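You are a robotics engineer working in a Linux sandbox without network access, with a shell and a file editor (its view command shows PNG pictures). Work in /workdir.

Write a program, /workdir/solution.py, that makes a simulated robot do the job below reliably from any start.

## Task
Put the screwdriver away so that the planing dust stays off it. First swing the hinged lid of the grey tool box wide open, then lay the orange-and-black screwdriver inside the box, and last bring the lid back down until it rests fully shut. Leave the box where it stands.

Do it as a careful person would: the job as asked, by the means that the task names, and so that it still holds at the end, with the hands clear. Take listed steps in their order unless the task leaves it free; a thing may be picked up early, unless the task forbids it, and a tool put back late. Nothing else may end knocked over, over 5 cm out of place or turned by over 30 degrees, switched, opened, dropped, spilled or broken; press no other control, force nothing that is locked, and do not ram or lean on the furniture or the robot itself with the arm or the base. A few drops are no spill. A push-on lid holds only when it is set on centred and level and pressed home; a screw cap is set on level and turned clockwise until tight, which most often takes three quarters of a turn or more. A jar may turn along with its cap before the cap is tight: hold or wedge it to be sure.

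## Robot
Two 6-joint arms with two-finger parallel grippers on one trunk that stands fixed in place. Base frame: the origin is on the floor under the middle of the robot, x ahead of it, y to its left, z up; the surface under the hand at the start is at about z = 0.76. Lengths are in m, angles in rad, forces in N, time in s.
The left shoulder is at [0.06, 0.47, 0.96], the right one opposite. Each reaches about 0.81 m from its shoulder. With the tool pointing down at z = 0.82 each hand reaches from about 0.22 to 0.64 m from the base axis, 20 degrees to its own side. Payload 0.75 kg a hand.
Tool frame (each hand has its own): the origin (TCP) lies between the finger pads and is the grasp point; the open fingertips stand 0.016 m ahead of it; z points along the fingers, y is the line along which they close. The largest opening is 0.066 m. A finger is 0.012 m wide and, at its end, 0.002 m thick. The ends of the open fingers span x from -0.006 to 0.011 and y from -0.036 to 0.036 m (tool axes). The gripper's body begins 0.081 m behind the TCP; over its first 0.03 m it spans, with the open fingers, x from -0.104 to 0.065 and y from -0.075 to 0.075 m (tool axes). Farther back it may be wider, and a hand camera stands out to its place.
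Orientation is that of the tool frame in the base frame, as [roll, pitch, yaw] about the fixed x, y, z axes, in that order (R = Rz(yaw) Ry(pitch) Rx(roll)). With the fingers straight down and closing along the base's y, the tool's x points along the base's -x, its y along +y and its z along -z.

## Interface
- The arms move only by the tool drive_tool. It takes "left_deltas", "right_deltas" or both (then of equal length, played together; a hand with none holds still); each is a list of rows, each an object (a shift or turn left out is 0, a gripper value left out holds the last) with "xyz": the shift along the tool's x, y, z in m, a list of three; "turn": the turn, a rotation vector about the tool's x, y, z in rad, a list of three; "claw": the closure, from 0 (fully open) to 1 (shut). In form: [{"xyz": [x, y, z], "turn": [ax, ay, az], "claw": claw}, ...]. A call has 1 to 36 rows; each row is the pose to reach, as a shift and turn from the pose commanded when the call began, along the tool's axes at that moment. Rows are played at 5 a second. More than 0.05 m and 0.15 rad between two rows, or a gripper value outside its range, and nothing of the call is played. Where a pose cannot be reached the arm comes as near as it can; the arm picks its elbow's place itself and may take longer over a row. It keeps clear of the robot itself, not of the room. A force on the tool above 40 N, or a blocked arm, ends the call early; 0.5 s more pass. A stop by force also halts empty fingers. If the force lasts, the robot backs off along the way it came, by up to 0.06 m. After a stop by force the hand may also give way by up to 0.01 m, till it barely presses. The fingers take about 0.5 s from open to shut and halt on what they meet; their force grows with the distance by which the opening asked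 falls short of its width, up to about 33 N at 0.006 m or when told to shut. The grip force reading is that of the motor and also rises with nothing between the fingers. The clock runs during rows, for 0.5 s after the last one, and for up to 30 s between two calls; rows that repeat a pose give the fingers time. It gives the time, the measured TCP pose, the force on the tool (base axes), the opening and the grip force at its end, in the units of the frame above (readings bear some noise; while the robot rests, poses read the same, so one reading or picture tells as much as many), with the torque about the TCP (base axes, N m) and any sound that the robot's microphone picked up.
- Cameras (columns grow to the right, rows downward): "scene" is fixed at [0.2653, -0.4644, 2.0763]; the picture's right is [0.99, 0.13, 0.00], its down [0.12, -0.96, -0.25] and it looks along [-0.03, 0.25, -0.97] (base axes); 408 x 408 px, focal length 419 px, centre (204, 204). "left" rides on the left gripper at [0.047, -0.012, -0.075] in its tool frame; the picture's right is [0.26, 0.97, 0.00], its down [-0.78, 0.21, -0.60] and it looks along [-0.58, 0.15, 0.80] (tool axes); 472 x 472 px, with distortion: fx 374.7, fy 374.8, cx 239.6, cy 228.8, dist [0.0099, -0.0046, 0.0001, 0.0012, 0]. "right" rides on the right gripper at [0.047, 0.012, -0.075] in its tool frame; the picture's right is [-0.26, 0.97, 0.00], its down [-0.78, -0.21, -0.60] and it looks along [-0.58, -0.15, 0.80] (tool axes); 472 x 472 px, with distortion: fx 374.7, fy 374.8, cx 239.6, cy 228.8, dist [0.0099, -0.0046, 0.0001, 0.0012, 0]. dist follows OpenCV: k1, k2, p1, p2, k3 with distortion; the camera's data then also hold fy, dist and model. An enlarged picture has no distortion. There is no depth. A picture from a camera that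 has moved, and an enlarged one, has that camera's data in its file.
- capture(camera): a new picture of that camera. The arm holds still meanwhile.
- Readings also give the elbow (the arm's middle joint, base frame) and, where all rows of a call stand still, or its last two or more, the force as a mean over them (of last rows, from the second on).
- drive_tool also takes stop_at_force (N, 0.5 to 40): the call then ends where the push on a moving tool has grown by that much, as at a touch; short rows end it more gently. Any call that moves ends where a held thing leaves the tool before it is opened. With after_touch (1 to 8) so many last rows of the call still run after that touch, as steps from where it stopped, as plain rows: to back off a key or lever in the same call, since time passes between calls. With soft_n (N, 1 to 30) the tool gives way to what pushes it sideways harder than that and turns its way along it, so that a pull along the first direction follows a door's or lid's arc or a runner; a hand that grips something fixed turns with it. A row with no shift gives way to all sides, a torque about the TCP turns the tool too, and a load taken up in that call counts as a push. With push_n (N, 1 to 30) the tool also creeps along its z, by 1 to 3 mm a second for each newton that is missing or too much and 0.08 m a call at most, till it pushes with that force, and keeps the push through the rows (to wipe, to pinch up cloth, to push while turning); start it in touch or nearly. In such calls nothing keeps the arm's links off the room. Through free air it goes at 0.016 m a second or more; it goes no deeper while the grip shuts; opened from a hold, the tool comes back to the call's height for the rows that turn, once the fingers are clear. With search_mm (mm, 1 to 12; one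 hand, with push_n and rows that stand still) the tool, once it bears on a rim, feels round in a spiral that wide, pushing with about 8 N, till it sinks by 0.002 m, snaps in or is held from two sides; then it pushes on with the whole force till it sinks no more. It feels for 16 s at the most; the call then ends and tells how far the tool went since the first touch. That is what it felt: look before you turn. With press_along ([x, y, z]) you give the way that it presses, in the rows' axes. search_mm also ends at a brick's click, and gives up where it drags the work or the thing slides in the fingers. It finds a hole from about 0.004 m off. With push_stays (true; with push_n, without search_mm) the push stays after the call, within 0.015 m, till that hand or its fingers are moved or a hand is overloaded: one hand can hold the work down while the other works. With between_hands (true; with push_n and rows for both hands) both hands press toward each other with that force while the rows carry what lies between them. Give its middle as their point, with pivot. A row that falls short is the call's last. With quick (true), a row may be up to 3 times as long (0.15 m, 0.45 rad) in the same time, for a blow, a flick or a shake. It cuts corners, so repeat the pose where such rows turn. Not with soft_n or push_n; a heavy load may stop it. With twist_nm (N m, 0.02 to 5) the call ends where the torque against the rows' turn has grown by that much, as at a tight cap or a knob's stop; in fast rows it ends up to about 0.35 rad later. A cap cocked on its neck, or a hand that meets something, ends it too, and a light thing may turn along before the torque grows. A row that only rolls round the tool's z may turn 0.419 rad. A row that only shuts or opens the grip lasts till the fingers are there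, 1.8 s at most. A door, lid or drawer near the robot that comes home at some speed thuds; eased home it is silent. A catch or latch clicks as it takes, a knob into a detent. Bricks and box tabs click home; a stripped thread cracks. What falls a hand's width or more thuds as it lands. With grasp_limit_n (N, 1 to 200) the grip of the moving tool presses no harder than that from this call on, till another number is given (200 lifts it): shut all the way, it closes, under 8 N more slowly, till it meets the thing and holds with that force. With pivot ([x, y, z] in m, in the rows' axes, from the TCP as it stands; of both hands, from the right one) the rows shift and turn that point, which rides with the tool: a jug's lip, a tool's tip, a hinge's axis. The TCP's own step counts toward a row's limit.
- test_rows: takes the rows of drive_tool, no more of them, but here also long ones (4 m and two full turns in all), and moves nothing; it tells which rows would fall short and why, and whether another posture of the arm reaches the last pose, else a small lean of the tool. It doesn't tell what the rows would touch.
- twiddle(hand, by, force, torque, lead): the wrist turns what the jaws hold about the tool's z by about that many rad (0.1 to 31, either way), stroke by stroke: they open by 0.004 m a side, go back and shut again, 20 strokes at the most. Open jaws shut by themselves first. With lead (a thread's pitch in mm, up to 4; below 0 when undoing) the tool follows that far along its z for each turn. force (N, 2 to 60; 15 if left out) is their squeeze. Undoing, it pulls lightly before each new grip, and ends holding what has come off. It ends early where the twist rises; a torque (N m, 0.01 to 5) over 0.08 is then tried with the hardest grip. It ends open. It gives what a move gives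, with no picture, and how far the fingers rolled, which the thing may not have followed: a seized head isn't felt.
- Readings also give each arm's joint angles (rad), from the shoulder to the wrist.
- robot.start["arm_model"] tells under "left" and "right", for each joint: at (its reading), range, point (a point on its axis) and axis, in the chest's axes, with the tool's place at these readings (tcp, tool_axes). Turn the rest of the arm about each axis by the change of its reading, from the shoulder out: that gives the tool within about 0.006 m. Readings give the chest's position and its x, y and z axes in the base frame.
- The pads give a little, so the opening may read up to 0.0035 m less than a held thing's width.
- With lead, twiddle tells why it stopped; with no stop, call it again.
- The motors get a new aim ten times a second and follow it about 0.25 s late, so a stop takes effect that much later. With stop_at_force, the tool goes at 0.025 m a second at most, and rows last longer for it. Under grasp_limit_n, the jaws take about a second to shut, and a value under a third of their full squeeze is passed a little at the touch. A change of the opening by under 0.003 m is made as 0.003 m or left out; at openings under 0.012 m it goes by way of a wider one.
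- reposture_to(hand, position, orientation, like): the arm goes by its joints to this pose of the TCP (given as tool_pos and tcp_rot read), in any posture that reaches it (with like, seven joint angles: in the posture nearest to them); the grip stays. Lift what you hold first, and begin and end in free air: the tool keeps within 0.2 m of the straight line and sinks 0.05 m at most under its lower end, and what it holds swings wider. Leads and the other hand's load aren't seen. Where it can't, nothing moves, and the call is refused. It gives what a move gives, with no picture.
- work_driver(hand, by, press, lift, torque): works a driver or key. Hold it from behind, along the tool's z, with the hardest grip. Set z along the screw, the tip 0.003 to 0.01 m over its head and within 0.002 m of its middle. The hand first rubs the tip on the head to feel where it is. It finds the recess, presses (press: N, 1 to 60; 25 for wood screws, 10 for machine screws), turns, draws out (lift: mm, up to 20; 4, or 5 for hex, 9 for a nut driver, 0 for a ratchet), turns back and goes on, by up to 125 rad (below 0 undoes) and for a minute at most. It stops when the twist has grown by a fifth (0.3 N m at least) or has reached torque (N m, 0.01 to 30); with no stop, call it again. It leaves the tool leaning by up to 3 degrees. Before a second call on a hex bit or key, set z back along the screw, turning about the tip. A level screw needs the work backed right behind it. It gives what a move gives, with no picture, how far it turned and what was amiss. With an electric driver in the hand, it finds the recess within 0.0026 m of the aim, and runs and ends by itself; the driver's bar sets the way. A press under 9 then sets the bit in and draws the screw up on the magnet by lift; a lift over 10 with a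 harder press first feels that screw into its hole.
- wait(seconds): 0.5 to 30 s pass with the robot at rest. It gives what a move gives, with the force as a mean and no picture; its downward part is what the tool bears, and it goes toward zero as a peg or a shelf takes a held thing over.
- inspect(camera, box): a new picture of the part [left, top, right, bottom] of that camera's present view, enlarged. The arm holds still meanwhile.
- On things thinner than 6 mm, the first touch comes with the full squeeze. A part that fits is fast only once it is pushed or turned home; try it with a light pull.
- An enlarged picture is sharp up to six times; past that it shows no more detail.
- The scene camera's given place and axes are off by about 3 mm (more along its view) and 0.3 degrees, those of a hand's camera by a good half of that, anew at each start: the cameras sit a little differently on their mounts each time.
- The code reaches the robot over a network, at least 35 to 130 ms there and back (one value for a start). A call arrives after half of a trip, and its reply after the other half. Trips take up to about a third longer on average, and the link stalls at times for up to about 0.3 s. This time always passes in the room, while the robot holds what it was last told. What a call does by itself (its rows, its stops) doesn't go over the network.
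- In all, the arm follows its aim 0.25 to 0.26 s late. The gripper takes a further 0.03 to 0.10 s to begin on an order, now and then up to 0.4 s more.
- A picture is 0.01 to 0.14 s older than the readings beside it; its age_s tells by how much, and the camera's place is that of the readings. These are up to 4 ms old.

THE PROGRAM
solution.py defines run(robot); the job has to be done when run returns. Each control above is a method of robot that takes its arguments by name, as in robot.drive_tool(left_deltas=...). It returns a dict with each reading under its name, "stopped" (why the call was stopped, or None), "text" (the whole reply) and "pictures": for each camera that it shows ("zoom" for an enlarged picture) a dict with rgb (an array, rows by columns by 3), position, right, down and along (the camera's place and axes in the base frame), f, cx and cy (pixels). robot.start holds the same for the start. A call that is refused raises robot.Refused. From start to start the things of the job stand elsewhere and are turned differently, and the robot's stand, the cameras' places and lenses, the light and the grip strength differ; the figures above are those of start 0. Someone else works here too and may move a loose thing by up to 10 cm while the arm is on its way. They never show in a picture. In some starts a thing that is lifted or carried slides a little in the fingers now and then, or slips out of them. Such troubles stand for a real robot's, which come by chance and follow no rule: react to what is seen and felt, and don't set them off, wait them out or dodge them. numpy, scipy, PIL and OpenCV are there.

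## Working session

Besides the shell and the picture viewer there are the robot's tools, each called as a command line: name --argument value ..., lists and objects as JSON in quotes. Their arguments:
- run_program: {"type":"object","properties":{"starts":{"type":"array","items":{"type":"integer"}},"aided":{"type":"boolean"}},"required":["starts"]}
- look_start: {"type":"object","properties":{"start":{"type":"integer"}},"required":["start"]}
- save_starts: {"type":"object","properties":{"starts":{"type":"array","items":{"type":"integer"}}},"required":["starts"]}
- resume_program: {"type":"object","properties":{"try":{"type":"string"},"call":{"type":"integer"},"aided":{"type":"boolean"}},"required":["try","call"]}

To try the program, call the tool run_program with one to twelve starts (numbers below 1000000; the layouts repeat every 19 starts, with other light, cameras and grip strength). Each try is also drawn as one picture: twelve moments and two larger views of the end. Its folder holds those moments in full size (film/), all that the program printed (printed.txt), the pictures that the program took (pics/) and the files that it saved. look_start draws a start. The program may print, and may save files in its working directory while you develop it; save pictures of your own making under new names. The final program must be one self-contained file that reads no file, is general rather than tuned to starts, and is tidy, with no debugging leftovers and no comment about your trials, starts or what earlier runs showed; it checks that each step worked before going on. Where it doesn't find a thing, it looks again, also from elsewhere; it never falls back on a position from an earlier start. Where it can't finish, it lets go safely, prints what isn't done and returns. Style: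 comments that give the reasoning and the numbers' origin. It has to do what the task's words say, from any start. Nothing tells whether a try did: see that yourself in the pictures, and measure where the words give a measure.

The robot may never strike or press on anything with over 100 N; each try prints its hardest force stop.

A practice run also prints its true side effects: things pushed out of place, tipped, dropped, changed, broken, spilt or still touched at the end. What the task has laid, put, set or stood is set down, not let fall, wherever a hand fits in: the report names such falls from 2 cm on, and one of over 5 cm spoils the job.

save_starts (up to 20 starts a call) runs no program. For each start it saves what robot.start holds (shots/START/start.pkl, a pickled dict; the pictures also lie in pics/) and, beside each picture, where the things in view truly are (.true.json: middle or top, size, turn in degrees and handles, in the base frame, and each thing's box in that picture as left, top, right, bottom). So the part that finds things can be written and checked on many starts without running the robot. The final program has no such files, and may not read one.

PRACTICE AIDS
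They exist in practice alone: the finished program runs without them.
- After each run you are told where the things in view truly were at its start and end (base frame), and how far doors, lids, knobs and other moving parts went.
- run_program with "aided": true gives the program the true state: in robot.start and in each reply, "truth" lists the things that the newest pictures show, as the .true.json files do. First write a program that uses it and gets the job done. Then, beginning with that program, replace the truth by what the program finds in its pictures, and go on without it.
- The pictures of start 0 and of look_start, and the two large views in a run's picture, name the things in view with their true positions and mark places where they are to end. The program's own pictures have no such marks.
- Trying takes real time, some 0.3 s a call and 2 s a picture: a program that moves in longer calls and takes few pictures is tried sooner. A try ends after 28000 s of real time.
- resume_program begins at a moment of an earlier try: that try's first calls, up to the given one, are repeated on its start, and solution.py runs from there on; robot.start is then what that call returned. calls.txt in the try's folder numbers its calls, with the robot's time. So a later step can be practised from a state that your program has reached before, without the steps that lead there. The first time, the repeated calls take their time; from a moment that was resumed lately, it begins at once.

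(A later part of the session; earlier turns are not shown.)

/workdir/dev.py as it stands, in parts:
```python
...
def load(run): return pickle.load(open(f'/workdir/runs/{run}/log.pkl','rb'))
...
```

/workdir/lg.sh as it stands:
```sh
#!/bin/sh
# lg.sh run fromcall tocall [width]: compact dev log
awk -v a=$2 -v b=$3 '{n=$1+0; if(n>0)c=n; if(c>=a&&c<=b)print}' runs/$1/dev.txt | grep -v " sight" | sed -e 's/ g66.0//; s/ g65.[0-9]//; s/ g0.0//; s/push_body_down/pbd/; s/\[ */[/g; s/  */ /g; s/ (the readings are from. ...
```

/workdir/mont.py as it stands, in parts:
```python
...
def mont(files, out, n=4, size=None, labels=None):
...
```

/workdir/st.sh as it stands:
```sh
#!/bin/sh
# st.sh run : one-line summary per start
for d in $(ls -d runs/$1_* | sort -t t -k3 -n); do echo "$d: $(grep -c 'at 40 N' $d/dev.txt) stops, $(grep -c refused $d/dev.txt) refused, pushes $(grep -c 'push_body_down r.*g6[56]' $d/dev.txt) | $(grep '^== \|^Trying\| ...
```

```bash
cd /workdir; ./st.sh 053; grep -n "^==\|Trying" runs/053_start105/dev.txt; ./lg.sh 053_start105 1 185 190
```

```text
runs/053_start100: 0 stops, 0 refused, pushes 1 | open [0.37, 0.016] -91.0 stow [0.382, 0.038] -92.0 shut [0.382, 0.038] -92.0 
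runs/053_start101: 0 stops, 1 refused, pushes 1 | open [0.403, -0.038] -91.0 stow [0.42, -0.038] -82.0 shut [0.42, -0.038] -82.0 
runs/053_start102: 0 stops, 0 refused, pushes 0 | open [0.365, -0.048] -79.0 stow [0.376, -0.039] -78.0 shut [0.376, -0.039] -78.0 
runs/053_start103: 1 stops, 0 refused, pushes 0 | open [0.365, -0.022] -87.0  the left camera lost the tab. open [0.381, -0.012] -84.0  the tab slipped off the finger. open [0.401, -0.006] -90.0 stow [0.4, -0.004] -90.0 shut [0.4, -0.004] -90.0 
runs/053_start104: 0 stops, 0 refused, pushes 1 | open [0.392, 0.014] -100.0 stow [0.403, 0.025] -99.0 shut [0.403, 0.025] -99.0 
runs/053_start105: 0 stops, 0 refused, pushes 2 | open [0.394, 0.015] -87.0  the left camera lost the tab. open [0.406, 0.032] -87.0 stow [0.414, 0.054] -87.0  the screwdriver is not where it was seen. stow [0.414, 0.054] -87.0  the screwdriver is not where it was seen. stow [0.414, 0.054] -87.0  the screwdriver is not where it was seen. stow [0.414, 0.054] -87.0  the screwdriver is not where it was seen. stow [0.414, 0.054] -87.0  the screwdriver is not where it was seen. Not done: lay the screwdriver in the box; shut the lid. 
runs/053_start106: 0 stops, 0 refused, pushes 1 | open [0.391, 0.001] -86.0 stow [0.402, 0.0] -82.0 shut [0.402, 0.0] -82.0 
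runs/053_start107: 0 stops, 0 refused, pushes 1 | open [0.305, 0.051] -91.0 stow [0.313, 0.067] -91.0  the fingers met something above the screwdriver. stow [0.313, 0.067] -91.0  the fingers met something above the screwdriver. stow [0.313, 0.067] -91.0  the fingers met something above the screwdriver. stow [0.313, 0.067] -91.0  the fingers met something above the screwdriver. stow [0.313, 0.067] -91.0  the fingers met something above the screwdriver. Not done: lay the screwdriver in the box; shut the lid. 
runs/053_start108: 0 stops, 0 refused, pushes 0 | open [0.373, 0.025] -90.0 stow [0.377, 0.025] -89.0 shut [0.377, 0.025] -89.0 
runs/053_start109: 0 stops, 0 refused, pushes 0 | open [0.366, 0.0] -81.0 stow [0.386, 0.014] -79.0 shut [0.386, 0.014] -79.0 
runs/053_start110: 0 stops, 0 refused, pushes 1 | open [0.323, 0.171] -86.0 stow [0.328, 0.178] -85.0 shut [0.328, 0.178] -85.0 
runs/053_start111: 0 stops, 0 refused, pushes 1 | open [0.373, 0.025] -90.0 stow [0.382, 0.033] -89.0 shut [0.382, 0.033] -89.0 
2:== open_lid call 3 t 6 box [0.394, 0.015] -87.0 lid -0.0
65:Trying to open the lid: the left camera lost the tab.
74:== open_lid call 65 t 79 box [0.406, 0.032] -87.0 lid -0.0
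183:== stow_screwdriver call 159 t 193 box [0.414, 0.054] -87.0 lid 105.0
201:Trying to lay the screwdriver in the box: the screwdriver is not where it was seen.
206:== stow_screwdriver call 180 t 222 box [0.414, 0.054] -87.0 lid 105.0
234:Trying to lay the screwdriver in the box: the screwdriver is not where it was seen.
239:== stow_screwdriver call 211 t 262 box [0.414, 0.054] -87.0 lid 105.0
257:Trying to lay the screwdriver in the box: the screwdriver is not where it was seen.
262:== stow_screwdriver call 232 t 291 box [0.414, 0.054] -87.0 lid 105.0
290:Trying to lay the screwdriver in the box: the screwdriver is not where it was seen.
295:== stow_screwdriver call 263 t 331 box [0.414, 0.054] -87.0 lid 105.0
313:Trying to lay the screwdriver in the box: the screwdriver is not where it was seen.

4 swing r [-70 -294 334] p43 lag [-185 -416 65] F [0 -2 7] |[0.394, 0.015] -87 t0 lid -0.0
5 come_to_see r [-71 -282 197] p42 lag [1 2 -2] F [2 -2 6] |[0.394, 0.015] -87 t0 lid -0.0
7 swing l [-184 27 331] p6 lag [-56 657 69] F [0 0 4] |[0.394, 0.015] -87 t0 lid -0.0
8 come_to_see l [-188 -13 192] p6 lag [2 -2 5] F [0 16 4] |[0.394, 0.015] -87 t0 lid -0.0
10 open_lid r [-72 -258 173] p42 lag [4 3 2] F [-10 -4 3] |[0.394, 0.015] -87 t0 lid -0.0
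12 __init__ l [-156 -14 181] p6 lag [1 -1 4] F [-1 -1 5] |[0.394, 0.015] -87 t0 lid -0.0
14 __init__ l [-135 -14 165] p6 lag [2 -1 5] F [0 7 5] |[0.394, 0.015] -87 t0 lid -0.0
16 __init__ l [-130 -13 153] p6 lag [2 -2 6] F [0 16 6] |[0.394, 0.015] -87 t0 lid -0.0
18 __init__ l [-120 -13 152] p6 lag [3 -2 7] F [-4 9 4] |[0.394, 0.015] -87 t0 lid -0.0
20 __init__ l [-120 -13 151] p6 lag [6 -1 7] F [-6 6 4] |[0.394, 0.015] -87 t0 lid -0.0
22 __init__ l [-120 -13 151] p6 lag [7 -1 8] F [-6 3 4] |[0.395, 0.015] -87 t0 lid -0.0
24 __init__ l [-118 -14 151] p6 lag [8 0 7] F [-7 8 4] |[0.397, 0.014] -87 t0 lid -0.0
26 step l [-118 -14 156] p6 lag [5 -1 14] F [-4 14 1] |[0.399, 0.014] -87 t0 lid -0.0
27 step l [-118 -15 158] p6 lag [5 -2 23] F [-1 14 -4] |[0.399, 0.014] -87 t0 lid 0.0
28 step l [-115 -16 161] p6 lag [2 -4 31] F [-1 8 -9] |[0.401, 0.014] -87 t1 lid 0.1
29 step l [-114 -16 162] p6 lag [2 -5 41] F [-2 6 -14] |[0.401, 0.014] -87 t1 lid 0.1
30 step l [-112 -18 167] p6 lag [0 -5 47] F [0 -14 -19] |[0.403, 0.013] -86 t2 lid 0.1 |2.1 -0.0 0.0,-16
32 step l [-112 -19 168] p6 lag [0 -6 53] F [-1 -8 -22] |[0.403, 0.013] -86 t2 lid 0.1 |2.3 -0.0 0.0,-15
34 step l [-111 -22 170] p6 lag [0 -5 58] F [-1 -9 -24] |[0.403, 0.01] -86 t3 lid 0.1 |2.8 -0.0 0.0,-15
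36 step l [-110 -27 180] p6 lag [-1 -4 55] F [1 -5 -21] |[0.4, 0.007] -84 t5 lid 0.1 |5.5 -0.0 0.0,-16
38 pbd r [-65 -231 171] p42 lag [1 6 5] F [-11 -9 1] |[0.4, 0.007] -84 t6 lid 0.1
39 pbd r [-67 -217 162] p42 lag [1 9 5] F [-9 -14 4] |[0.401, 0.021] -86 t6 lid 0.1
40 pbd r [-67 -212 161] p42 lag [1 9 6] F [-10 -13 3] |[0.401, 0.025] -87 t6 lid 0.1
41 pbd l [-110 -26 183] p6 lag [-1 -5 51] F [0 -14 -20] r [-67 -209 160] p42 lag [1 7 4] F [-6 -11 5] |[0.401, 0.027] -87 t6 lid 0.1 |6.4 -0.0 0.1,-13
43 pbd l [-109 -25 183] p6 lag [-2 -6 51] F [-1 -5 -20] r [-66 -208 160] p42 lag [0 6 2] F [-3 -11 9] |[0.402, 0.028] -87 t6 lid 0.1 |6.4 -0.0 0.0,-9
45 pbd l [-108 -24 183] p6 lag [-3 -8 52] F [-1 4 -19] r [-66 -206 159] p41 lag [-1 6 -1] F [-6 -12 9] |[0.402, 0.03] -87 t6 lid 0.1 |6.2 5.8 0.6,-4
47 pbd r [-66 -212 159] p41 lag [0 1 4] F [-1 -1 3] |[0.402, 0.03] -87 t6 lid 0.1
48 pbd r [-67 -246 162] p41 lag [1 0 11] F [12 6 -6] |[0.401, 0.028] -86 t7 lid 0.1
49 pbd r [-71 -257 175] p42 lag [2 1 11] F [13 4 -4] |[0.401, 0.028] -86 t7 lid 0.1 |7.1 0.0 1.5,-38
52 pbd r [-64 -230 185] p42 lag [2 3 4] F [-11 -5 0] |[0.4, 0.027] -86 t8 lid 0.1
53 pbd r [-67 -217 168] p42 lag [3 6 4] F [-11 -10 4] |[0.4, 0.027] -86 t8 lid 0.1
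54 pbd r [-67 -208 167] p42 lag [3 5 5] F [-10 -10 2] |[0.406, 0.032] -87 t0 lid -0.0
55 pbd l [-111 -31 207] p4 lag [1 0 28] F [0 -10 -8] r [-66 -209 165] p42 lag [2 6 4] F [-8 -9 4] |[0.406, 0.032] -87 t0 lid -0.0
Trying to open the lid: the left camera lost the tab.
58 withdraw r [-59 -247 159] p42 lag [0 0 9] F [9 6 -4] |[0.406, 0.032] -87 t0 lid -0.0
59 withdraw r [-60 -248 273] p42 lag [1 2 16] F [1 1 -9] |[0.406, 0.032] -87 t0 lid -0.0
60 swing r [-272 -705 390] p88 lag [196 481 -108] F [2 -2 -8] |[0.406, 0.032] -87 t0 lid -0.0
61 withdraw l [-168 -29 211] p4 lag [-1 -1 23] F [1 0 -5] |[0.406, 0.032] -87 t0 lid -0.0
62 withdraw l [-169 -32 275] p4 lag [-1 2 29] F [1 -1 -8] |[0.406, 0.032] -87 t0 lid -0.0
63 withdraw l [-171 61 441] p4 lag [1 9 18] F [-1 -18 3] |[0.406, 0.032] -87 t0 lid -0.0
64 swing l [-207 689 396] p89 lag [65 -644 65] F [4 8 8] |[0.406, 0.032] -87 t0 lid -0.0
 .. 65 box_in_photo 60/0.76 47/0.51 (array([0.3991, 0.0356]), np.float64(2.7), 0)
== open_lid call 65 t 79 box [0.406, 0.032] -87.0 lid -0.0
66 swing r [-71 -295 333] p43 lag [-197 -432 67] F [2 -2 8] |[0.406, 0.032] -87 t0 lid -0.0
67 come_to_see r [-70 -280 198] p42 lag [1 1 -2] F [2 -2 6] |[0.406, 0.032] -87 t0 lid -0.0
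69 swing l [-184 29 328] p6 lag [-68 638 72] F [1 14 -1] |[0.406, 0.032] -87 t0 lid -0.0
70 come_to_see l [-186 -14 196] p6 lag [0 -3 4] F [0 14 4] |[0.406, 0.032] -87 t0 lid -0.0
72 open_lid r [-72 -259 172] p42 lag [4 3 4] F [-11 -6 2] |[0.406, 0.032] -87 t0 lid -0.0
74 __init__ l [-158 -14 180] p6 lag [1 -2 4] F [-2 0 4] |[0.406, 0.032] -87 t0 lid -0.0
76 __init__ l [-134 -14 167] p6 lag [1 -1 3] F [-2 -2 5] |[0.406, 0.032] -87 t0 lid -0.0
78 __init__ l [-130 -14 152] p6 lag [1 -2 5] F [0 15 5] |[0.406, 0.032] -87 t0 lid -0.0
80 __init__ l [-121 -9 151] p5 lag [4 -3 6] F [-5 6 4] |[0.406, 0.032] -87 t0 lid -0.0
82 __init__ l [-120 -10 151] p5 lag [6 -1 6] F [-5 12 6] |[0.406, 0.032] -87 t0 lid -0.0
84 __init__ l [-120 -10 152] p5 lag [7 -1 6] F [-7 12 5] |[0.408, 0.031] -87 t0 lid -0.0
86 step l [-120 -11 152] p6 lag [6 -1 16] F [-4 11 -2] |[0.408, 0.031] -87 t0 lid -0.0
87 step l [-119 -12 154] p6 lag [5 -2 25] F [-3 6 -7] |[0.409, 0.031] -87 t0 lid -0.0
88 step l [-118 -14 158] p6 lag [5 -3 33] F [-2 2 -12] |[0.409, 0.031] -87 t0 lid 0.0
89 step l [-116 -15 160] p7 lag [3 -5 42] F [-2 0 -18] |[0.41, 0.031] -87 t0 lid 0.1
90 step l [-113 -16 168] p6 lag [0 -6 45] F [0 -8 -19] |[0.411, 0.03] -87 t2 lid 0.1 |2.2 -0.0 0.0,-12
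92 step l [-112 -17 171] p6 lag [-1 -6 49] F [1 -1 -20] |[0.411, 0.03] -86 t3 lid 0.1 |3.1 -0.0 0.0,-12
94 step l [-112 -19 182] p6 lag [0 -5 44] F [1 -14 -19] |[0.408, 0.027] -86 t6 lid 0.1 |6.0 -0.0 0.2,-12
96 pbd r [-67 -229 174] p42 lag [3 3 5] F [-12 -5 0] |[0.408, 0.027] -86 t6 lid 0.1
97 pbd r [-64 -220 163] p42 lag [0 10 6] F [-10 -14 3] |[0.408, 0.033] -87 t7 lid 0.1
98 pbd r [-64 -215 163] p42 lag [0 9 6] F [-10 -15 4] |[0.408, 0.038] -87 t7 lid 0.0
99 pbd l [-112 -19 184] p6 lag [-1 -6 42] F [0 -5 -16] r [-64 -214 161] p42 lag [0 9 5] F [-8 -12 4] |[0.408, 0.039] -87 t7 lid 0.1 |6.7 -0.0 0.1,-23
101 pbd l [-111 -19 184] p6 lag [-1 -6 42] F [0 -4 -16] r [-64 -211 160] p42 lag [0 7 3] F [-6 -13 7] |[0.409, 0.041] -87 t7 lid 0.1 |6.7 0.0 0.6,-27
103 pbd l [-110 -18 184] p6 lag [-1 -6 42] F [0 -10 -18] r [-64 -210 159] p42 lag [-1 7 1] F [-7 -13 8] |[0.409, 0.043] -87 t7 lid 0.1 |6.6 -0.0 0.5,-28
105 pbd l [-110 -16 182] p6 lag [-1 -7 44] F [0 -10 -17] r [-63 -207 158] p41 lag [-1 6 -1] F [-9 -14 11] |[0.41, 0.045] -87 t6 lid 0.1 |6.1 0.0 0.3,-28
107 pbd l [-109 -15 181] p6 lag [-2 -7 45] F [-1 -10 -20] g66.2 r [-62 -206 157] p41 lag [-2 5 -3] F [-6 -13 12] |[0.411, 0.046] -87 t6 lid 0.1 |5.9 0.0 0.5,-30
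109 pbd l [-108 -14 180] p7 lag [-2 -8 47] F [-1 -10 -22] g66.2 r [-62 -204 156] p41 lag [-2 4 -5] F [-6 -13 14] |[0.412, 0.048] -87 t5 lid 0.2 |5.4 0.0 0.7,-30
111 pbd l [-110 -17 194] p5 lag [0 -3 34] F [0 -9 -10] r [-64 -201 147] p41 lag [0 2 1] F [-1 -3 5] |[0.415, 0.048] -87 t0 lid 8.9 |9.2 8.8 0.0,-32
113 pbd r [-64 -214 145] p42 lag [0 0 7] F [4 5 0] |[0.415, 0.048] -87 t0 lid 9.7
114 pbd r [-65 -249 149] p42 lag [1 -1 13] F [13 6 -7] |[0.415, 0.048] -87 t0 lid 9.9
115 pbd r [-70 -257 175] p42 lag [2 0 12] F [14 5 -4] |[0.415, 0.048] -87 t0 lid 10.0 |10.3 10.6 2.0,-32
117 step l [-110 -16 201] p6 lag [3 2 27] F [0 -20 -11] |[0.415, 0.048] -87 t0 lid 10.8 |11.1 11.4 3.2,-31
119 step l [-108 -10 200] p6 lag [4 3 28] F [-1 -19 -11] |[0.415, 0.048] -87 t0 lid 10.8 |11.0 11.4 0.5,-25
121 step l [-105 -5 213] p6 lag [4 3 27] F [-2 -20 -10] |[0.415, 0.048] -87 t0 lid 14.1 |14.4 14.9 0.4,-20
124 open_lid r [-60 -244 173] p9 lag [4 1 4] F [-11 -2 5] |[0.415, 0.048] -87 t0 lid 14.2
125 open_lid r [-60 -226 147] p7 lag [3 1 3] F [-10 -5 7] |[0.415, 0.048] -87 t0 lid 14.3
126 open_lid r [-59 -186 142] p8 lag [1 3 1] F [-10 -9 9] |[0.415, 0.049] -87 t0 lid 14.3
127 open_lid l [-125 -3 215] p6 lag [-1 1 24] F [1 -9 -8] |[0.416, 0.051] -87 t0 lid 10.7
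128 open_lid r [-58 -186 146] p9 lag [3 4 25] F [1 -3 -15] |[0.416, 0.052] -87 t0 lid 12.5
129 open_lid r [-54 -184 169] p9 lag [2 5 26] F [1 -4 -14] |[0.414, 0.053] -87 t0 lid 21.7
130 withdraw l [-184 -3 222] p5 lag [-2 0 17] F [2 6 -4] |[0.414, 0.053] -87 t0 lid 22.0
131 withdraw l [-184 -5 272] p5 lag [-1 2 25] F [2 0 -8] |[0.414, 0.053] -87 t0 lid 22.2
132 withdraw l [-186 90 438] p6 lag [1 8 17] F [0 -6 -4] |[0.414, 0.053] -87 t0 lid 22.5
133 swing l [-220 673 391] p88 lag [57 -599 65] F [3 4 -4] |[0.414, 0.053] -87 t0 lid 23.0
134 swing l [-85 341 309] p13 lag [-152 321 90] F [-2 2 6] |[0.414, 0.053] -87 t0 lid 23.2
135 come_to_see l [-84 310 183] p12 lag [-1 -2 -3] F [1 3 7] |[0.414, 0.053] -87 t0 lid 23.4
137 open_lid l [88 277 307] p8 lag [4 -2 5] F [-13 0 1] |[0.414, 0.053] -87 t0 lid 23.7
138 open_lid l [113 182 299] p8 lag [3 -3 7] F [-14 3 1] |[0.414, 0.054] -87 t0 lid 23.8
139 open_lid r [-51 -183 183] p8 lag [1 3 24] F [8 0 -13] |[0.414, 0.054] -87 t0 lid 27.4
140 open_lid r [-42 -183 207] p8 lag [2 2 25] F [0 -2 -13] |[0.414, 0.054] -87 t0 lid 36.8
141 open_lid r [-29 -183 229] p8 lag [3 1 25] F [-1 -1 -12] |[0.414, 0.054] -87 t0 lid 45.6
142 open_lid r [-13 -182 245] p8 lag [2 0 25] F [-1 -1 -11] |[0.414, 0.054] -87 t0 lid 53.1
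143 open_lid r [1 -183 258] p8 lag [2 -1 25] F [0 -1 -10] |[0.414, 0.054] -87 t0 lid 59.5
144 carry_lid l [134 178 299] p8 lag [2 0 7] F [-15 1 0] r [22 -185 286] p8 lag [2 0 11] F [-11 -2 -2] g0.0 |[0.414, 0.054] -87 t0 lid 69.3
145 carry_lid l [158 180 293] p8 lag [1 1 6] F [-15 0 0] r [45 -184 287] p8 lag [1 0 6] F [-16 -4 0] g0.0 |[0.414, 0.054] -87 t0 lid 80.8
146 carry_lid l [181 182 283] p8 lag [1 0 6] F [-15 1 1] r [66 -183 287] p8 lag [2 0 8] F [-16 -4 0] g0.0 |[0.414, 0.054] -87 t0 lid 89.5
147 carry_lid l [203 183 271] p8 lag [-1 -3 7] F [-16 0 1] r [92 -183 293] p8 lag [1 0 7] F [-18 -4 -1] g0.0 |[0.414, 0.054] -87 t0 lid 97.1
148 carry_lid l [221 183 256] p8 lag [-1 -5 6] F [-15 3 4] r [92 -184 292] p8 lag [1 0 8] F [-16 -4 0] g0.0 |[0.414, 0.054] -87 t0 lid 104.2
149 carry_lid l [232 178 241] p8 lag [0 -2 8] F [-21 1 3] r [93 -184 291] p8 lag [-1 0 9] F [4 -1 2] g0.0 |[0.414, 0.054] -87 t0
150 open_lid l [216 273 237] p8 lag [-3 2 28] F [22 1 -6] r [77 -280 294] p8 lag [-4 -2 21] F [18 4 -3] g0.0 |[0.414, 0.054] -87 t0
151 open_lid l [-86 311 201] p11 lag [-2 2 6] F [11 2 -10] |[0.414, 0.054] -87 t0
153 withdraw r [68 -338 296] p8 lag [-5 -2 19] F [18 0 -4] |[0.414, 0.054] -87 t0
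154 withdraw r [68 -338 296] p8 lag [-5 -1 19] F [17 2 -3] |[0.414, 0.054] -87 t0
155 swing r [-283 -723 393] p89 lag [343 420 -80] F [6 -11 7] |[0.414, 0.054] -87 t0
156 withdraw l [-94 366 208] p12 lag [2 3 3] F [-8 -7 3] |[0.414, 0.054] -87 t0
157 withdraw l [-93 369 273] p11 lag [1 1 10] F [2 -1 -10] |[0.414, 0.054] -87 t0
158 swing l [-219 673 390] p88 lag [146 -285 -124] F [2 2 -7] |[0.414, 0.054] -87 t0
 .. 159 box_in_photo 35/0.50 66/0.74 (array([0.4113, 0.0567]), np.float64(2.7), 103)
== stow_sd call 159 t 193 box [0.414, 0.054] -87.0
160 swing r [-22 -333 296] p84 lag [-259 -417 104] F [-12 -7 -5] |[0.414, 0.054] -87 t0
161 come_to_see r [-1 -201 239] p83 lag [3 4 6] F [-13 -12 -4] |[0.414, 0.054] -87 t0 sd [47 -321 15] y173 t0
163 stow_sd r [3 -129 194] p83 lag [0 2 7] F [-16 -17 -6] |[0.414, 0.054] -87 t0 sd [47 -321 15] y173 t0
165 withdraw r [1 -128 280] p82 lag [-2 0 7] F [-18 -21 -12] |[0.414, 0.054] -87 t0 sd [47 -321 15] y173 t0
166 withdraw r [3 -326 271] p83 lag [-3 -4 16] F [17 9 4] |[0.414, 0.054] -87 t0 sd [47 -321 15] y173 t0
167 swing r [-298 -743 394] p89 lag [286 421 -113] F [6 -12 7] |[0.414, 0.054] -87 t0
 .. 169 sd_from_above (array([40.2, -316.2, 15.5]), 169)
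 .. 169 plan_grasp (6, -3)
170 swing r [39 -320 257] p83 lag [-319 -433 143] F [-17 -8 -4] |[0.414, 0.054] -87 t0
171 close_in r [138 -331 219] p83 lag [3 -2 9] F [-27 -9 -8] |[0.414, 0.054] -87 t0 sd [47 -321 15] y173 t0
 .. 172 sd_from_hand None
173 close_in r [90 -332 115] p82 lag [3 4 26] F [20 7 -3] |[0.414, 0.054] -87 t0 sd [47 -321 15] y173 t0
 .. 174 sd_from_hand None
175 close_in r [81 -325 83] p84 lag [3 4 21] F [18 6 -3] |[0.414, 0.054] -87 t0 sd [47 -321 15] y173 t0
 .. 176 sd_from_hand None
Trying to lay the sd in the box: the sd is not where it was seen.
177 withdraw r [85 -322 279] p84 lag [-1 2 22] F [-6 -3 -8] |[0.414, 0.054] -87 t0
178 withdraw r [87 -327 280] p84 lag [-3 -1 20] F [16 8 4] |[0.414, 0.054] -87 t0
179 swing r [-298 -742 394] p89 lag [362 431 -94] F [5 -11 9] |[0.414, 0.054] -87 t0
 .. 180 box_in_photo 35/0.51 66/0.74 (array([0.4113, 0.0568]), np.float64(2.7), 103)
== stow_sd call 180 t 222 box [0.414, 0.054] -87.0
181 swing r [-23 -334 295] p84 lag [-259 -416 105] F [-13 -6 -5] |[0.414, 0.054] -87 t0
182 come_to_see r [1 -200 238] p83 lag [1 4 7] F [-14 -12 -4] |[0.414, 0.054] -87 t0 sd [47 -321 15] y173 t0
184 stow_sd r [1 -130 195] p83 lag [1 2 7] F [-16 -17 -5] |[0.414, 0.054] -87 t0 sd [47 -321 15] y173 t0
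```

```bash
cd /workdir; ls runs/053_start105/pics | head -100 | tr '\n' ' '; cat mont.py; grep -n "sd_from\|screwdriver_from" runs/053_start105/dev.txt | head -30
```

```text
000_left.json 000_left.png 000_right.json 000_right.png 000_scene.json 000_scene.png 004_scene.json 004_scene.png 008_right.json 008_right.png 012_left.json 012_left.png 015_right.json 015_right.png 017_left.json 017_left.png 019_left.json 019_left.png 021_left.json 021_left.png 024_left.json 024_left.png 026_left.json 026_left.png 028_left.json 028_left.png 030_left.json 030_left.png 037_left.json 037_left.png 039_left.json 039_left.png 042_left.json 042_left.png 044_left.json 044_left.png 050_left.json 050_left.png 052_left.json 052_left.png 054_left.json 054_left.png 059_left.json 059_left.png 060_left.json 060_left.png 066_left.json 066_left.png 067_left.json 067_left.png 078_scene.json 078_scene.png 082_right.json 082_right.png 086_left.json 086_left.png 089_right.json 089_right.png 091_left.json 091_left.png 093_left.json 093_left.png 095_left.json 095_left.png 098_left.json 098_left.png 100_left.json 100_left.png 102_left.json 102_left.png 109_left.json 109_left.png 111_left.json 111_left.png 113_left.json 113_left.png 119_left.json 119_left.png 121_left.json 121_left.png 123_left.json 123_left.png 126_left.json 126_left.png 128_left.json 128_left.png 130_left.json 130_left.png 132_left.json 132_left.png 137_left.json 137_left.png 139_left.json 139_left.png 141_left.json 141_left.png 143_left.json 143_left.png 144_right.json 144_right.png import sys
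from PIL import Image, ImageDraw
def mont(files, out, n=4, size=None, labels=None):
    ims=[Image.open(f).convert('RGB') if isinstance(f,str) else f for f in files]
    if size: ims=[im.resize((size,int(size*im.height/im.width)),Image.LANCZOS) for im in ims]
    w=max(i.width for i in ims); h=max(i.height for i in ims)
    W=Image.new('RGB',(w*min(n,len(ims)),h*((len(ims)+n-1)//n)))
    for j,im in enumerate(ims):
        im=im.copy()
        lab = labels[j] if labels else (files[j].replace('runs/','').replace('pics/','') if isinstance(files[j],str) else '')
        ImageDraw.Draw(im).text((3,3),lab,fill=(255,255,0))
        W.paste(im,((j%n)*w,(j//n)*h))
    W.save(out)
if __name__=='__main__':
    mont(sys.argv[4:], sys.argv[1], int(sys.argv[2]), int(sys.argv[3]) or None)
192:   .. 169 screwdriver_from_above (array([  40.2, -316.2,   15.5]), 169)
196:   .. 172 screwdriver_from_hand None
198:   .. 174 screwdriver_from_hand None
200:   .. 176 screwdriver_from_hand None
216:190 screwdriver_from_around r [-137 -458  394] p89 lag [-5 -1  6] F [11  2  8] g65.6 | box [0.414, 0.054] -87 t0 lid 105.0 sd [  47 -321   15] y173 t0
217:   .. 191 screwdriver_from_hand None
219:193 screwdriver_from_around r [-196 -347  394] p89 lag [-2 -1  6] F [4 2 2] g65.6 | box [0.414, 0.054] -87 t0 lid 105.0 sd [  47 -321   15] y173 t0
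220:   .. 194 screwdriver_from_hand None
222:196 screwdriver_from_around r [-145 -583  395] p89 lag [-3  0  5] F [7 0 5] g65.6 | box [0.414, 0.054] -87 t0 lid 105.0 sd [  47 -321   15] y173 t0
223:   .. 197 screwdriver_from_hand None
225:   .. 200 screwdriver_from_above (array([  40.2, -316.2,   15.5]), 169)
229:   .. 203 screwdriver_from_hand None
231:   .. 205 screwdriver_from_hand None
233:   .. 207 screwdriver_from_hand None
248:   .. 221 screwdriver_from_above (array([  40.4, -316.3,   15.3]), 169)
252:   .. 224 screwdriver_from_hand None
254:   .. 226 screwdriver_from_hand None
256:   .. 228 screwdriver_from_hand None
272:242 screwdriver_from_around r [-136 -458  394] p89 lag [-5  0  6] F [8 1 3] g65.6 | box [0.414, 0.054] -87 t0 lid 105.0 sd [  47 -321   15] y173 t0
273:   .. 243 screwdriver_from_hand None
275:245 screwdriver_from_around r [-196 -347  394] p89 lag [-2 -1  5] F [4 2 2] g65.6 | box [0.414, 0.054] -87 t0 lid 105.0 sd [  47 -321   15] y173 t0
276:   .. 246 screwdriver_from_hand None
278:248 screwdriver_from_around r [-145 -583  395] p89 lag [-2  0  5] F [ 4  0 -1] g65.6 | box [0.414, 0.054] -87 t0 lid 105.0 sd [  47 -321   15] y173 t0
279:   .. 249 screwdriver_from_hand None
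281:   .. 252 screwdriver_from_above (array([  40.3, -316.3,   15.5]), 169)
285:   .. 255 screwdriver_from_hand None
287:   .. 257 screwdriver_from_hand None
289:   .. 259 screwdriver_from_hand None
304:   .. 273 screwdriver_from_above (array([  40.3, -316.2,   15.5]), 169)
308:   .. 276 screwdriver_from_hand None
```

```bash
cd /workdir; cat > t11.py <<'E'
from dev import *
L=load('053_start105')
ims=[Image.fromarray(list(L[i][2]['pictures'].values())[0]['rgb']) for i in (169,172,174,176,191,194)]
mont(ims,'view/a.png',3,472,labels=['169','172','174','176','191','194'])
E
python3 t11.py
```

```text
(no output)
```

View /workdir/view/a.png

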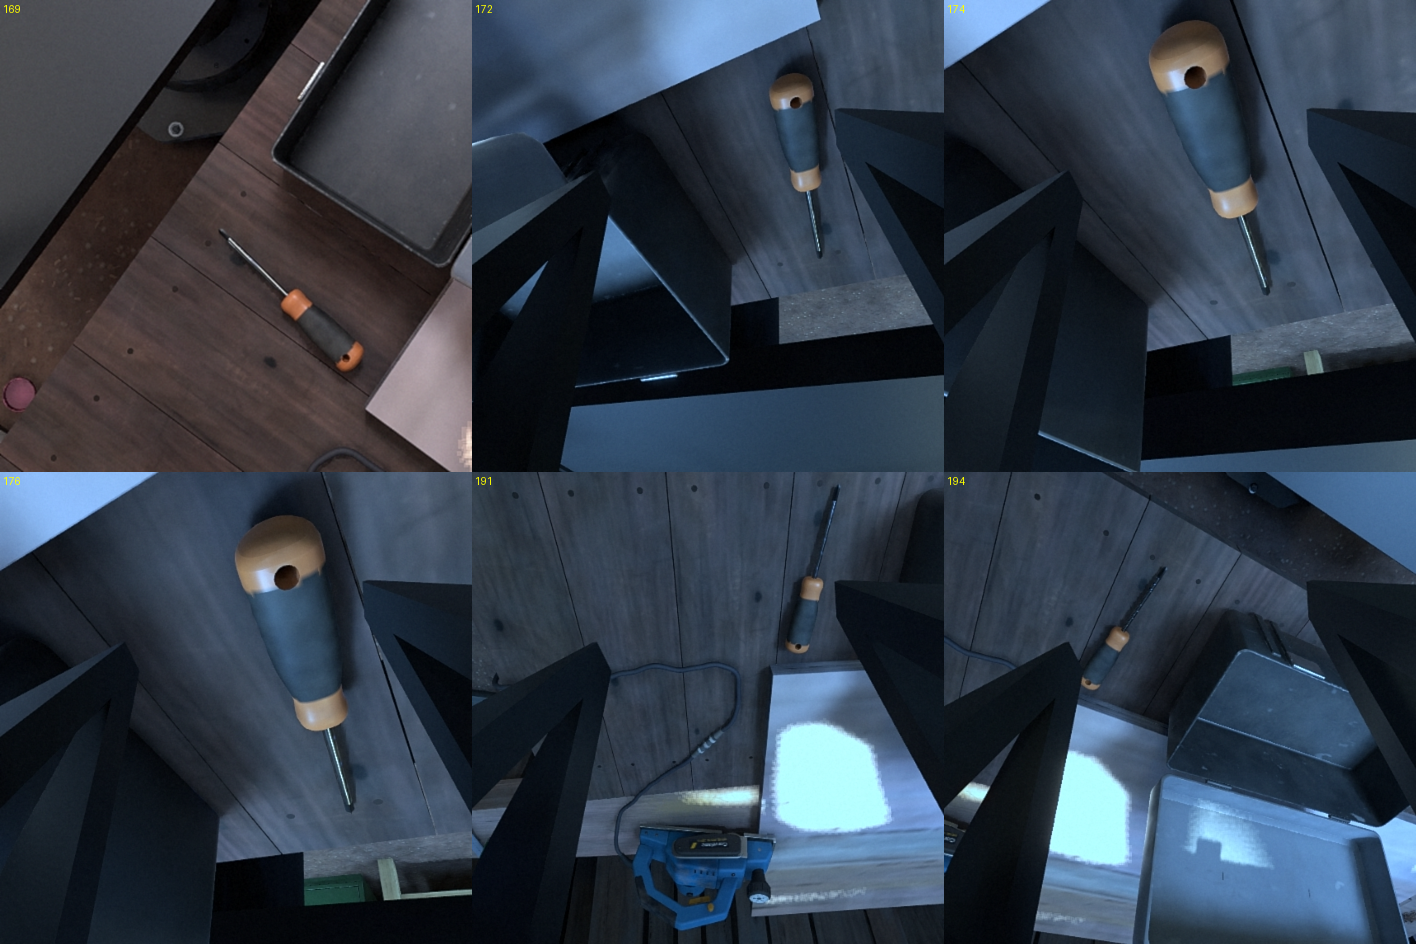

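```bash
cd /workdir; grep -n "^==\|Trying" runs/053_start107/dev.txt | head -4; a=$(grep "^== stow" runs/053_start107/dev.txt | head -1 | awk '{print $4}'); ./lg.sh 053_start107 $a $((a+28)) 230
```

```text
2:== open_lid call 3 t 5 box [0.305, 0.051] -91.0 lid -0.0
113:== stow_screwdriver call 100 t 115 box [0.313, 0.067] -91.0 lid 105.0
144:Trying to lay the screwdriver in the box: the fingers met something above the screwdriver.
149:== stow_screwdriver call 127 t 148 box [0.313, 0.067] -91.0 lid 105.0

101 swing r [-20 -331 300] p90 lag [-146 -420 100] F [0 -1 6] |[0.313, 0.067] -91 t0
102 come_to_see r [-3 -204 236] p89 lag [2 5 4] F [-8 -12 -4] |[0.313, 0.067] -91 t0 sd [-73 -328 15] y-33 t0
104 stow_sd r [1 -135 192] p89 lag [1 5 7] F [-10 -14 -2] |[0.313, 0.067] -91 t0 sd [-73 -328 15] y-33 t0
106 withdraw r [4 -130 278] p90 lag [-1 1 9] F [-9 -16 -9] |[0.313, 0.067] -91 t0 sd [-73 -328 15] y-33 t0
107 withdraw r [5 -327 278] p89 lag [-2 -3 8] F [11 10 6] |[0.313, 0.067] -91 t0 sd [-73 -328 15] y-33 t0
108 swing r [-154 -758 391] p88 lag [155 439 -103] F [2 -1 -9] |[0.313, 0.067] -91 t0
 .. 110 sd_from_above (array([-70.3, -336.1, 15.2]), -32)
 .. 110 plan_grasp (0, 0)
111 swing r [-70 -338 262] p90 lag [-96 -415 138] F [1 0 7] |[0.313, 0.067] -91 t0
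112 close_in r [-157 -284 224] p90 lag [0 2 -2] F [1 0 7] |[0.313, 0.067] -91 t0 sd [-73 -328 15] y-33 t0
 .. 113 sd_from_hand (array([-88.5, -313.8, 16. ]), -35)
114 close_in r [-132 -283 134] p90 lag [2 -1 -3] F [-1 3 6] |[0.313, 0.067] -91 t0 sd [-73 -328 15] y-33 t0
 .. 115 sd_from_hand (array([-85.9, -316.7, 17. ]), -35)
116 close_in r [-121 -290 95] p90 lag [5 -4 -20] F [-1 3 7] |[0.313, 0.067] -91 t0 sd [-73 -328 15] y-33 t0
 !! 116 right hand out of reach, approached as far as the arm can: row 2 (row 2: the arm would meet the robot's body; short by 0.02 m and 0.0 rad)
 .. 117 sd_from_hand (array([-84.6, -317.9, 17.6]), -36)
118 straddle r [-119 -292 94] p90 lag [34 -27 -15] F [0 3 8] g54.0 |[0.313, 0.067] -91 t0 sd [-73 -328 15] y-33 t0
 !! 118 right hand out of reach, approached as far as the arm can: row 1 (row 1: the arm would meet the robot's body; short by 0.021 m and 0.0 rad)
119 straddle r [-119 -292 94] p90 lag [34 -27 -39] F [0 2 8] g54.0 |[0.313, 0.067] -91 t0 sd [-73 -328 15] y-33 t0
 !! 119 right hand out of reach, approached as far as the arm can: row 1 (row 1: the arm would meet the robot's body; short by 0.006 m and 0.0 rad)
120 straddle r [-119 -292 94] p90 lag [34 -26 -54] F [-1 2 7] g54.0 |[0.313, 0.067] -91 t0 sd [-73 -328 15] y-33 t0
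 !! 120 right hand out of reach, approached as far as the arm can: row 1 (row 1: the arm would meet the robot's body; short by 0.006 m and 0.0 rad)
121 straddle r [-119 -292 94] p90 lag [34 -26 -69] F [0 2 6] g54.0 |[0.313, 0.067] -91 t0 sd [-73 -328 15] y-33 t0
 !! 121 right hand out of reach, approached as far as the arm can: row 1 (row 1: the arm would meet the robot's body; short by 0.006 m and 0.0 rad)
122 straddle r [-119 -292 94] p90 lag [34 -26 -69] F [0 2 7] g54.0 |[0.313, 0.067] -91 t0 sd [-73 -328 15] y-33 t0
 !! 122 right hand out of reach, approached as far as the arm can: row 1 (row 1: the arm would meet the robot's body; short by 0.006 m and 0.0 rad)
123 straddle r [-119 -293 94] p90 lag [34 -26 -69] F [-1 1 6] g54.0 |[0.313, 0.067] -91 t0 sd [-73 -328 15] y-33 t0
 !! 123 right hand out of reach, approached as far as the arm can: row 1 (row 1: the arm would meet the robot's body; short by 0.006 m and 0.0 rad)
Trying to lay the sd in the box: the fingers met something above the sd.
124 withdraw r [-119 -295 270] p88 lag [0 2 10] F [1 1 -8] g54.0 |[0.313, 0.067] -91 t0
125 withdraw r [-117 -325 276] p89 lag [-2 -3 4] F [6 11 4] g54.0 |[0.313, 0.067] -91 t0
126 swing r [-156 -753 396] p89 lag [46 425 -116] F [-2 8 -12] g54.0 |[0.313, 0.067] -91 t0
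 .. 127 box_in_photo 39/0.44 69/0.72 (array([0.319 , 0.0566]), np.float64(-1.2), 103)
== stow_sd call 127 t 148 box [0.313, 0.067] -91.0
128 swing r [-19 -331 300] p90 lag [-146 -420 100] F [1 0 7] g54.0 |[0.313, 0.067] -91 t0
```

```bash
cd /workdir; cat t9.py | head -30; ./lg.sh 053_start103 1 150 190 | cut -c1-170
```

```text
from dev import *
import json
def shot(n):
    s=pickle.load(open(f'shots/{n}/start.pkl','rb')); t=json.load(open(f'shots/{n}/pics/000_scene.true.json'))
    return s,t
if __name__=='__main__':
    ims=[];labs=[];rows=[]
    for n in range(100,180):
        s,t=shot(n); p=s['pictures']['scene']; l=s['pictures']['left']
        rr=Rotation.from_euler('xyz',s['left_tcp_rot']).as_matrix()
        rows.append(np.r_[p['position'],p['along'],p['f'],p['rgb'].shape[:2],l['f'],l['cx'],l['cy'],l['rgb'].shape[:2],rr.T@(np.array(l['position'])-s['left_tool_pos']),rr.T@l['along'],s['chest position']])
        if n<140: ims.append(Image.fromarray(p['rgb']).resize((200,200))); labs.append(str(n))
    rows=np.array(rows); print(rows.min(0)); print(rows.max(0)); print(t if isinstance(t,list) else t)
    mont(ims,'view/a.png',8,None,labs)

4 swing r [-70 -295 335] p42 lag [-165 -368 65] F [1 -2 7] |[0.365, -0.022] -87 t0 lid -0.0
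5 come_to_see r [-71 -282 197] p42 lag [1 3 -3] F [3 -2 7] |[0.365, -0.022] -87 t0 lid -0.0
7 swing l [-184 27 328] p6 lag [-36 705 73] F [3 10 1] |[0.365, -0.022] -87 t0 lid -0.0
8 come_to_see l [-187 -14 193] p6 lag [1 -1 7] F [3 24 2] |[0.365, -0.022] -87 t0 lid -0.0
10 open_lid r [-68 -256 175] p42 lag [0 1 -1] F [2 -1 6] |[0.365, -0.022] -87 t0 lid -0.0
12 __init__ l [-157 -14 176] p6 lag [1 0 12] F [-2 -13 -1] |[0.365, -0.022] -87 t0 lid -0.0
14 __init__ l [-134 -14 167] p6 lag [1 0 12] F [0 -12 -1] |[0.365, -0.022] -87 t0 lid -0.0
16 __init__ l [-129 -12 159] p6 lag [0 -2 7] F [0 22 6] |[0.365, -0.022] -87 t0 lid -0.0
18 __init__ l [-130 -14 154] p6 lag [0 -2 8] F [1 23 6] |[0.365, -0.022] -87 t0 lid -0.0
20 __init__ l [-118 -15 153] p6 lag [0 -2 8] F [-2 0 3] |[0.365, -0.022] -87 t0 lid -0.0
22 __init__ l [-118 -15 153] p6 lag [2 -2 8] F [-1 1 2] |[0.365, -0.022] -87 t0 lid -0.0
24 __init__ l [-117 -15 152] p6 lag [4 -1 9] F [-4 -11 1] |[0.365, -0.022] -87 t0 lid -0.0
26 __init__ l [-117 -15 152] p6 lag [7 -1 10] F [-6 -11 1] |[0.365, -0.022] -87 t0 lid -0.0
28 __init__ l [-117 -16 151] p6 lag [8 0 10] F [-6 -8 1] |[0.366, -0.022] -87 t0 lid -0.0
30 __init__ l [-116 -16 151] p6 lag [9 1 10] F [-6 0 2] |[0.367, -0.022] -87 t0 lid -0.0
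32 step l [-115 -18 157] p7 lag [7 -1 16] F [-3 20 2] |[0.37, -0.022] -87 t0 lid -0.0
33 step l [-113 -19 161] p6 lag [4 -2 22] F [-1 24 -2] |[0.371, -0.023] -86 t0 lid 0.1
34 step l [-111 -20 164] p6 lag [3 -4 30] F [0 22 -6] |[0.372, -0.023] -86 t1 lid 0.1 |1.1 -0.0 0.0,-18
36 step l [-110 -22 167] p6 lag [2 -4 38] F [-1 7 -11] |[0.374, -0.023] -86 t2 lid 0.1 |2.0 -0.0 0.0,-20
38 step l [-109 -23 169] p6 lag [1 -5 43] F [-1 11 -13] |[0.374, -0.023] -86 t2 lid 0.1 |2.6 -0.0 0.0,-21
40 step l [-109 -25 168] p6 lag [2 -4 50] F [-1 -2 -17] |[0.375, -0.025] -86 t2 lid 0.1 |2.4 -0.0 0.0,-21
42 step l [-105 -29 177] p6 lag [-2 -4 48] F [0 8 -15] |[0.376, -0.028] -85 t4 lid 0.1 |4.7 -0.0 0.0,-21
44 pbd r [-69 -229 169] p42 lag [4 3 3] F [-12 -4 1] |[0.376, -0.028] -85 t5 lid 0.1
45 pbd r [-69 -216 159] p42 lag [5 5 4] F [-15 -9 3] |[0.377, -0.024] -83 t5 lid 0.1
46 pbd r [-69 -210 157] p42 lag [5 4 5] F [-15 -11 4] |[0.378, -0.02] -82 t5 lid 0.1
47 pbd l [-102 -28 179] p6 lag [-5 -5 45] F [2 7 -14] r [-68 -210 156] p42 lag [4 5 3] F [-8 -9 6] |[0.379, -0.019] -82 t5 lid 0.1 |5.4 -0.0 3.4,-24
50 pbd l [-105 -32 195] p5 lag [1 -1 30] F [-1 6 -6] r [-66 -207 155] p42 lag [2 3 2] F [-2 -5 7] |[0.381, -0.012] -84 t0 lid -0.0
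Trying to open the lid: the left camera lost the tab.
53 withdraw r [-58 -247 153] p42 lag [-2 -1 4] F [5 3 2] |[0.381, -0.012] -84 t0 lid -0.0
54 withdraw r [-61 -250 269] p42 lag [1 2 15] F [0 2 -10] |[0.381, -0.012] -84 t0 lid -0.0
55 swing r [-251 -657 390] p88 lag [173 425 -109] F [0 0 -10] |[0.381, -0.012] -84 t0 lid -0.0
56 withdraw l [-161 -34 213] p5 lag [-2 0 12] F [3 23 2] |[0.381, -0.012] -84 t0 lid -0.0
57 withdraw l [-163 -37 258] p5 lag [-1 4 35] F [2 4 -7] |[0.381, -0.012] -84 t0 lid -0.0
58 withdraw l [-166 56 443] p5 lag [2 11 21] F [-2 -16 3] |[0.381, -0.012] -84 t0 lid -0.0
59 swing l [-184 735 391] p88 lag [46 -674 82] F [1 0 -11] |[0.381, -0.012] -84 t0 lid -0.0
 .. 60 box_in_photo 55/0.66 26/0.40 (array([0.3839, -0.0183]), np.float64(6.2), 0)
== open_lid call 60 t 71 box [0.381, -0.012] -84.0 lid -0.0
61 swing r [-70 -294 334] p43 lag [-200 -376 66] F [3 -1 7] |[0.381, -0.012] -84 t0 lid -0.0
62 come_to_see r [-70 -282 196] p42 lag [0 2 -1] F [2 -1 6] |[0.381, -0.012] -84 t0 lid -0.0
64 swing l [-184 31 326] p7 lag [-52 701 74] F [3 21 -2] |[0.381, -0.012] -84 t0 lid -0.0
65 come_to_see l [-188 -10 194] p6 lag [1 -2 7] F [3 23 4] |[0.381, -0.012] -84 t0 lid -0.0
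67 open_lid r [-69 -258 177] p42 lag [0 2 -1] F [3 -1 7] |[0.381, -0.012] -84 t0 lid -0.0
69 __init__ l [-156 -15 182] p6 lag [0 0 6] F [-1 -7 3] |[0.381, -0.012] -84 t0 lid -0.0
71 __init__ l [-134 -14 170] p6 lag [1 1 3] F [-1 -6 4] |[0.381, -0.012] -84 t0 lid -0.0
73 __init__ l [-130 -10 150] p6 lag [1 -3 7] F [0 20 6] |[0.381, -0.012] -84 t0 lid -0.0
75 __init__ l [-119 -11 149] p6 lag [2 -2 8] F [-1 -4 1] |[0.381, -0.012] -84 t0 lid -0.0
77 __init__ l [-118 -10 149] p6 lag [3 -2 8] F [-3 -4 2] |[0.381, -0.012] -84 t0 lid -0.0
79 __init__ l [-119 -12 148] p6 lag [5 -1 9] F [-4 -4 4] |[0.381, -0.012] -84 t0 lid -0.0
81 __init__ l [-118 -11 149] p6 lag [8 0 9] F [-7 -11 1] |[0.381, -0.012] -84 t0 lid -0.0
83 __init__ l [-118 -12 148] p6 lag [10 1 9] F [-10 -9 1] |[0.381, -0.012] -84 t0 lid -0.0
85 __init__ l [-119 -13 148] p5 lag [13 2 9] F [-10 -11 1] |[0.381, -0.012] -84 t0 lid -0.0
87 __init__ l [-119 -13 148] p5 lag [15 3 9] F [-11 -8 2] |[0.381, -0.012] -84 t0 lid -0.0
89 __init__ l [-119 -14 148] p5 lag [17 4 9] F [-12 -3 2] |[0.381, -0.012] -84 t0 lid -0.0
91 __init__ l [-117 -15 148] p5 lag [18 4 9] F [-12 -10 2] |[0.383, -0.012] -84 t0 lid -0.0
93 step l [-113 -19 153] p7 lag [13 0 16] F [-9 24 2] |[0.389, -0.013] -86 t0 lid -0.0
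94 step l [-113 -20 154] p7 lag [12 -2 26] F [-9 -2 -4] |[0.39, -0.013] -86 t0 lid -0.0
95 step l [-113 -23 156] p6 lag [12 -2 35] F [-9 6 -8] |[0.391, -0.014] -87 t0 lid -0.0
96 step l [-111 -26 161] p6 lag [10 -3 41] F [-8 13 -11] |[0.392, -0.015] -87 t0 lid 0.0
97 step l [-105 -31 171] p6 lag [5 -2 41] F [-3 10 -13] |[0.395, -0.015] -88 t3 lid 0.1 |3.2 -0.0 0.0,-32
99 step l [-103 -36 177] p6 lag [3 -2 42] F [-2 13 -10] |[0.396, -0.014] -88 t5 lid 0.1 |4.8 -0.0 0.0,-37
101 pbd r [-69 -226 170] p41 lag [5 1 4] F [-13 -4 1] |[0.397, -0.014] -88 t5 lid 0.1
102 pbd r [-67 -215 160] p42 lag [4 2 4] F [-12 -6 3] |[0.397, -0.015] -88 t5 lid 0.1
103 pbd r [-66 -214 160] p42 lag [2 6 5] F [-11 -11 2] |[0.397, -0.015] -88 t5 lid 0.1
104 pbd l [-102 -36 179] p6 lag [2 -1 40] F [-2 -11 -13] r [-65 -213 157] p42 lag [2 6 4] F [-6 -8 7] |[0.397, -0.014] -88 t5 lid 0.1 |5.3 -0.0 0.0,-38
106 pbd l [-101 -35 179] p6 lag [1 -2 41] F [-1 -20 -13] r [-65 -211 156] p42 lag [2 6 2] F [-5 -9 8] |[0.398, -0.013] -88 t5 lid 0.1 |5.2 -0.0 0.0,-40
108 pbd l [-101 -33 176] p6 lag [1 -2 43] F [-2 -20 -15] r [-65 -209 154] p42 lag [2 5 1] F [-7 -10 7] |[0.399, -0.012] -89 t4 lid 0.1 |4.5 -0.0 0.0,-41
110 pbd l [-100 -32 174] p7 lag [0 -2 46] F [-1 -18 -16] r [-65 -208 153] p42 lag [2 4 0] F [-8 -12 12] |[0.4, -0.01] -89 t4 lid 0.1 |4.0 -0.0 0.0,-42
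112 pbd l [-100 -30 173] p7 lag [0 -3 49] F [-1 -23 -17] r [-64 -206 151] p42 lag [1 3 -2] F [-6 -9 12] |[0.401, -0.009] -90 t3 lid 0.1 |3.5 -0.0 0.0,-42
114 pbd l [-100 -29 170] p7 lag [0 -3 54] F [-2 -27 -21] r [-64 -205 148] p42 lag [1 3 -2] F [-4 -10 13] |[0.402, -0.008] -90 t2 lid 0.1 |2.9 -0.0 0.0,-48
116 pbd l [-100 -28 169] p7 lag [0 -3 59] F [-1 -28 -24] r [-64 -204 147] p42 lag [1 3 -4] F [-3 -12 16] |[0.402, -0.007] -90 t2 lid 0.2 |2.4 -0.0 0.0,-49
118 pbd l [-103 -30 184] p6 lag [3 0 48] F [0 2 3] r [-63 -202 142] p42 lag [0 2 -2] F [2 3 1] |[0.401, -0.006] -90 t0 lid 2.3
 !! 118 stopped in row 2 (left hand) at 40 N
Trying to open the lid: the tab slipped off the finger.
121 withdraw r [-60 -245 140] p42 lag [0 -2 2] F [11 4 -4] |[0.401, -0.006] -90 t0 lid 2.3
122 withdraw r [-61 -246 271] p42 lag [1 -1 12] F [0 1 -9] |[0.401, -0.006] -90 t0 lid 2.3
123 swing r [-306 -649 389] p88 lag [200 432 -115] F [1 0 -9] |[0.401, -0.006] -90 t0 lid 2.3
124 withdraw l [-162 -26 178] p6 lag [-1 -1 5] F [3 24 5] |[0.401, -0.006] -90 t0 lid 2.3
125 withdraw l [-165 -30 257] p6 lag [2 2 28] F [0 4 -8] |[0.401, -0.006] -90 t0 lid 2.3
126 withdraw l [-165 61 443] p6 lag [0 11 15] F [-1 -19 4] |[0.401, -0.006] -90 t0 lid 2.3
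127 swing l [-157 739 395] p89 lag [58 -668 71] F [5 9 7] |[0.401, -0.006] -90 t0 lid 2.3
 .. 128 box_in_photo 49/0.61 24/0.39 (array([0.4048, -0.0125]), np.float64(0.1), 0)
== open_lid call 128 t 142 box [0.401, -0.006] -90.0 lid 2.3
129 swing r [-70 -294 334] p43 lag [-189 -387 66] F [1 -1 7] |[0.401, -0.006] -90 t0 lid 2.3
130 come_to_see r [-71 -280 194] p42 lag [1 1 1] F [3 -2 8] |[0.401, -0.006] -90 t0 lid 2.3
132 swing l [-184 29 327] p6 lag [-74 678 73] F [1 14 1] |[0.401, -0.006] -90 t0 lid 2.3
133 come_to_see l [-187 -14 192] p6 lag [0 -2 8] F [1 19 3] |[0.401, -0.006] -90 t0 lid 2.3
135 open_lid r [-67 -258 176] p42 lag [-1 2 2] F [3 -2 6] |[0.401, -0.006] -90 t0 lid 2.3
137 __init__ l [-159 -16 185] p7 lag [3 1 11] F [-1 -11 -1] |[0.401, -0.006] -90 t0 lid 2.3
139 __init__ l [-134 -13 179] p6 lag [3 0 7] F [-1 -7 2] |[0.401, -0.006] -90 t0 lid 2.3
141 __init__ l [-130 -12 163] p6 lag [2 -2 7] F [0 20 5] |[0.401, -0.006] -90 t0 lid 2.3
143 __init__ l [-118 -9 163] p7 lag [2 -3 8] F [-2 13 5] |[0.401, -0.006] -90 t0 lid 2.3
145 __init__ l [-115 -8 163] p6 lag [2 -3 7] F [-1 16 4] |[0.401, -0.006] -90 t0 lid 2.3
147 __init__ l [-113 -8 163] p7 lag [2 -3 7] F [-2 7 3] |[0.401, -0.006] -90 t0 lid 2.3
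149 __init__ l [-111 -8 163] p7 lag [2 -3 7] F [-2 7 4] |[0.401, -0.006] -90 t0 lid 2.3
```

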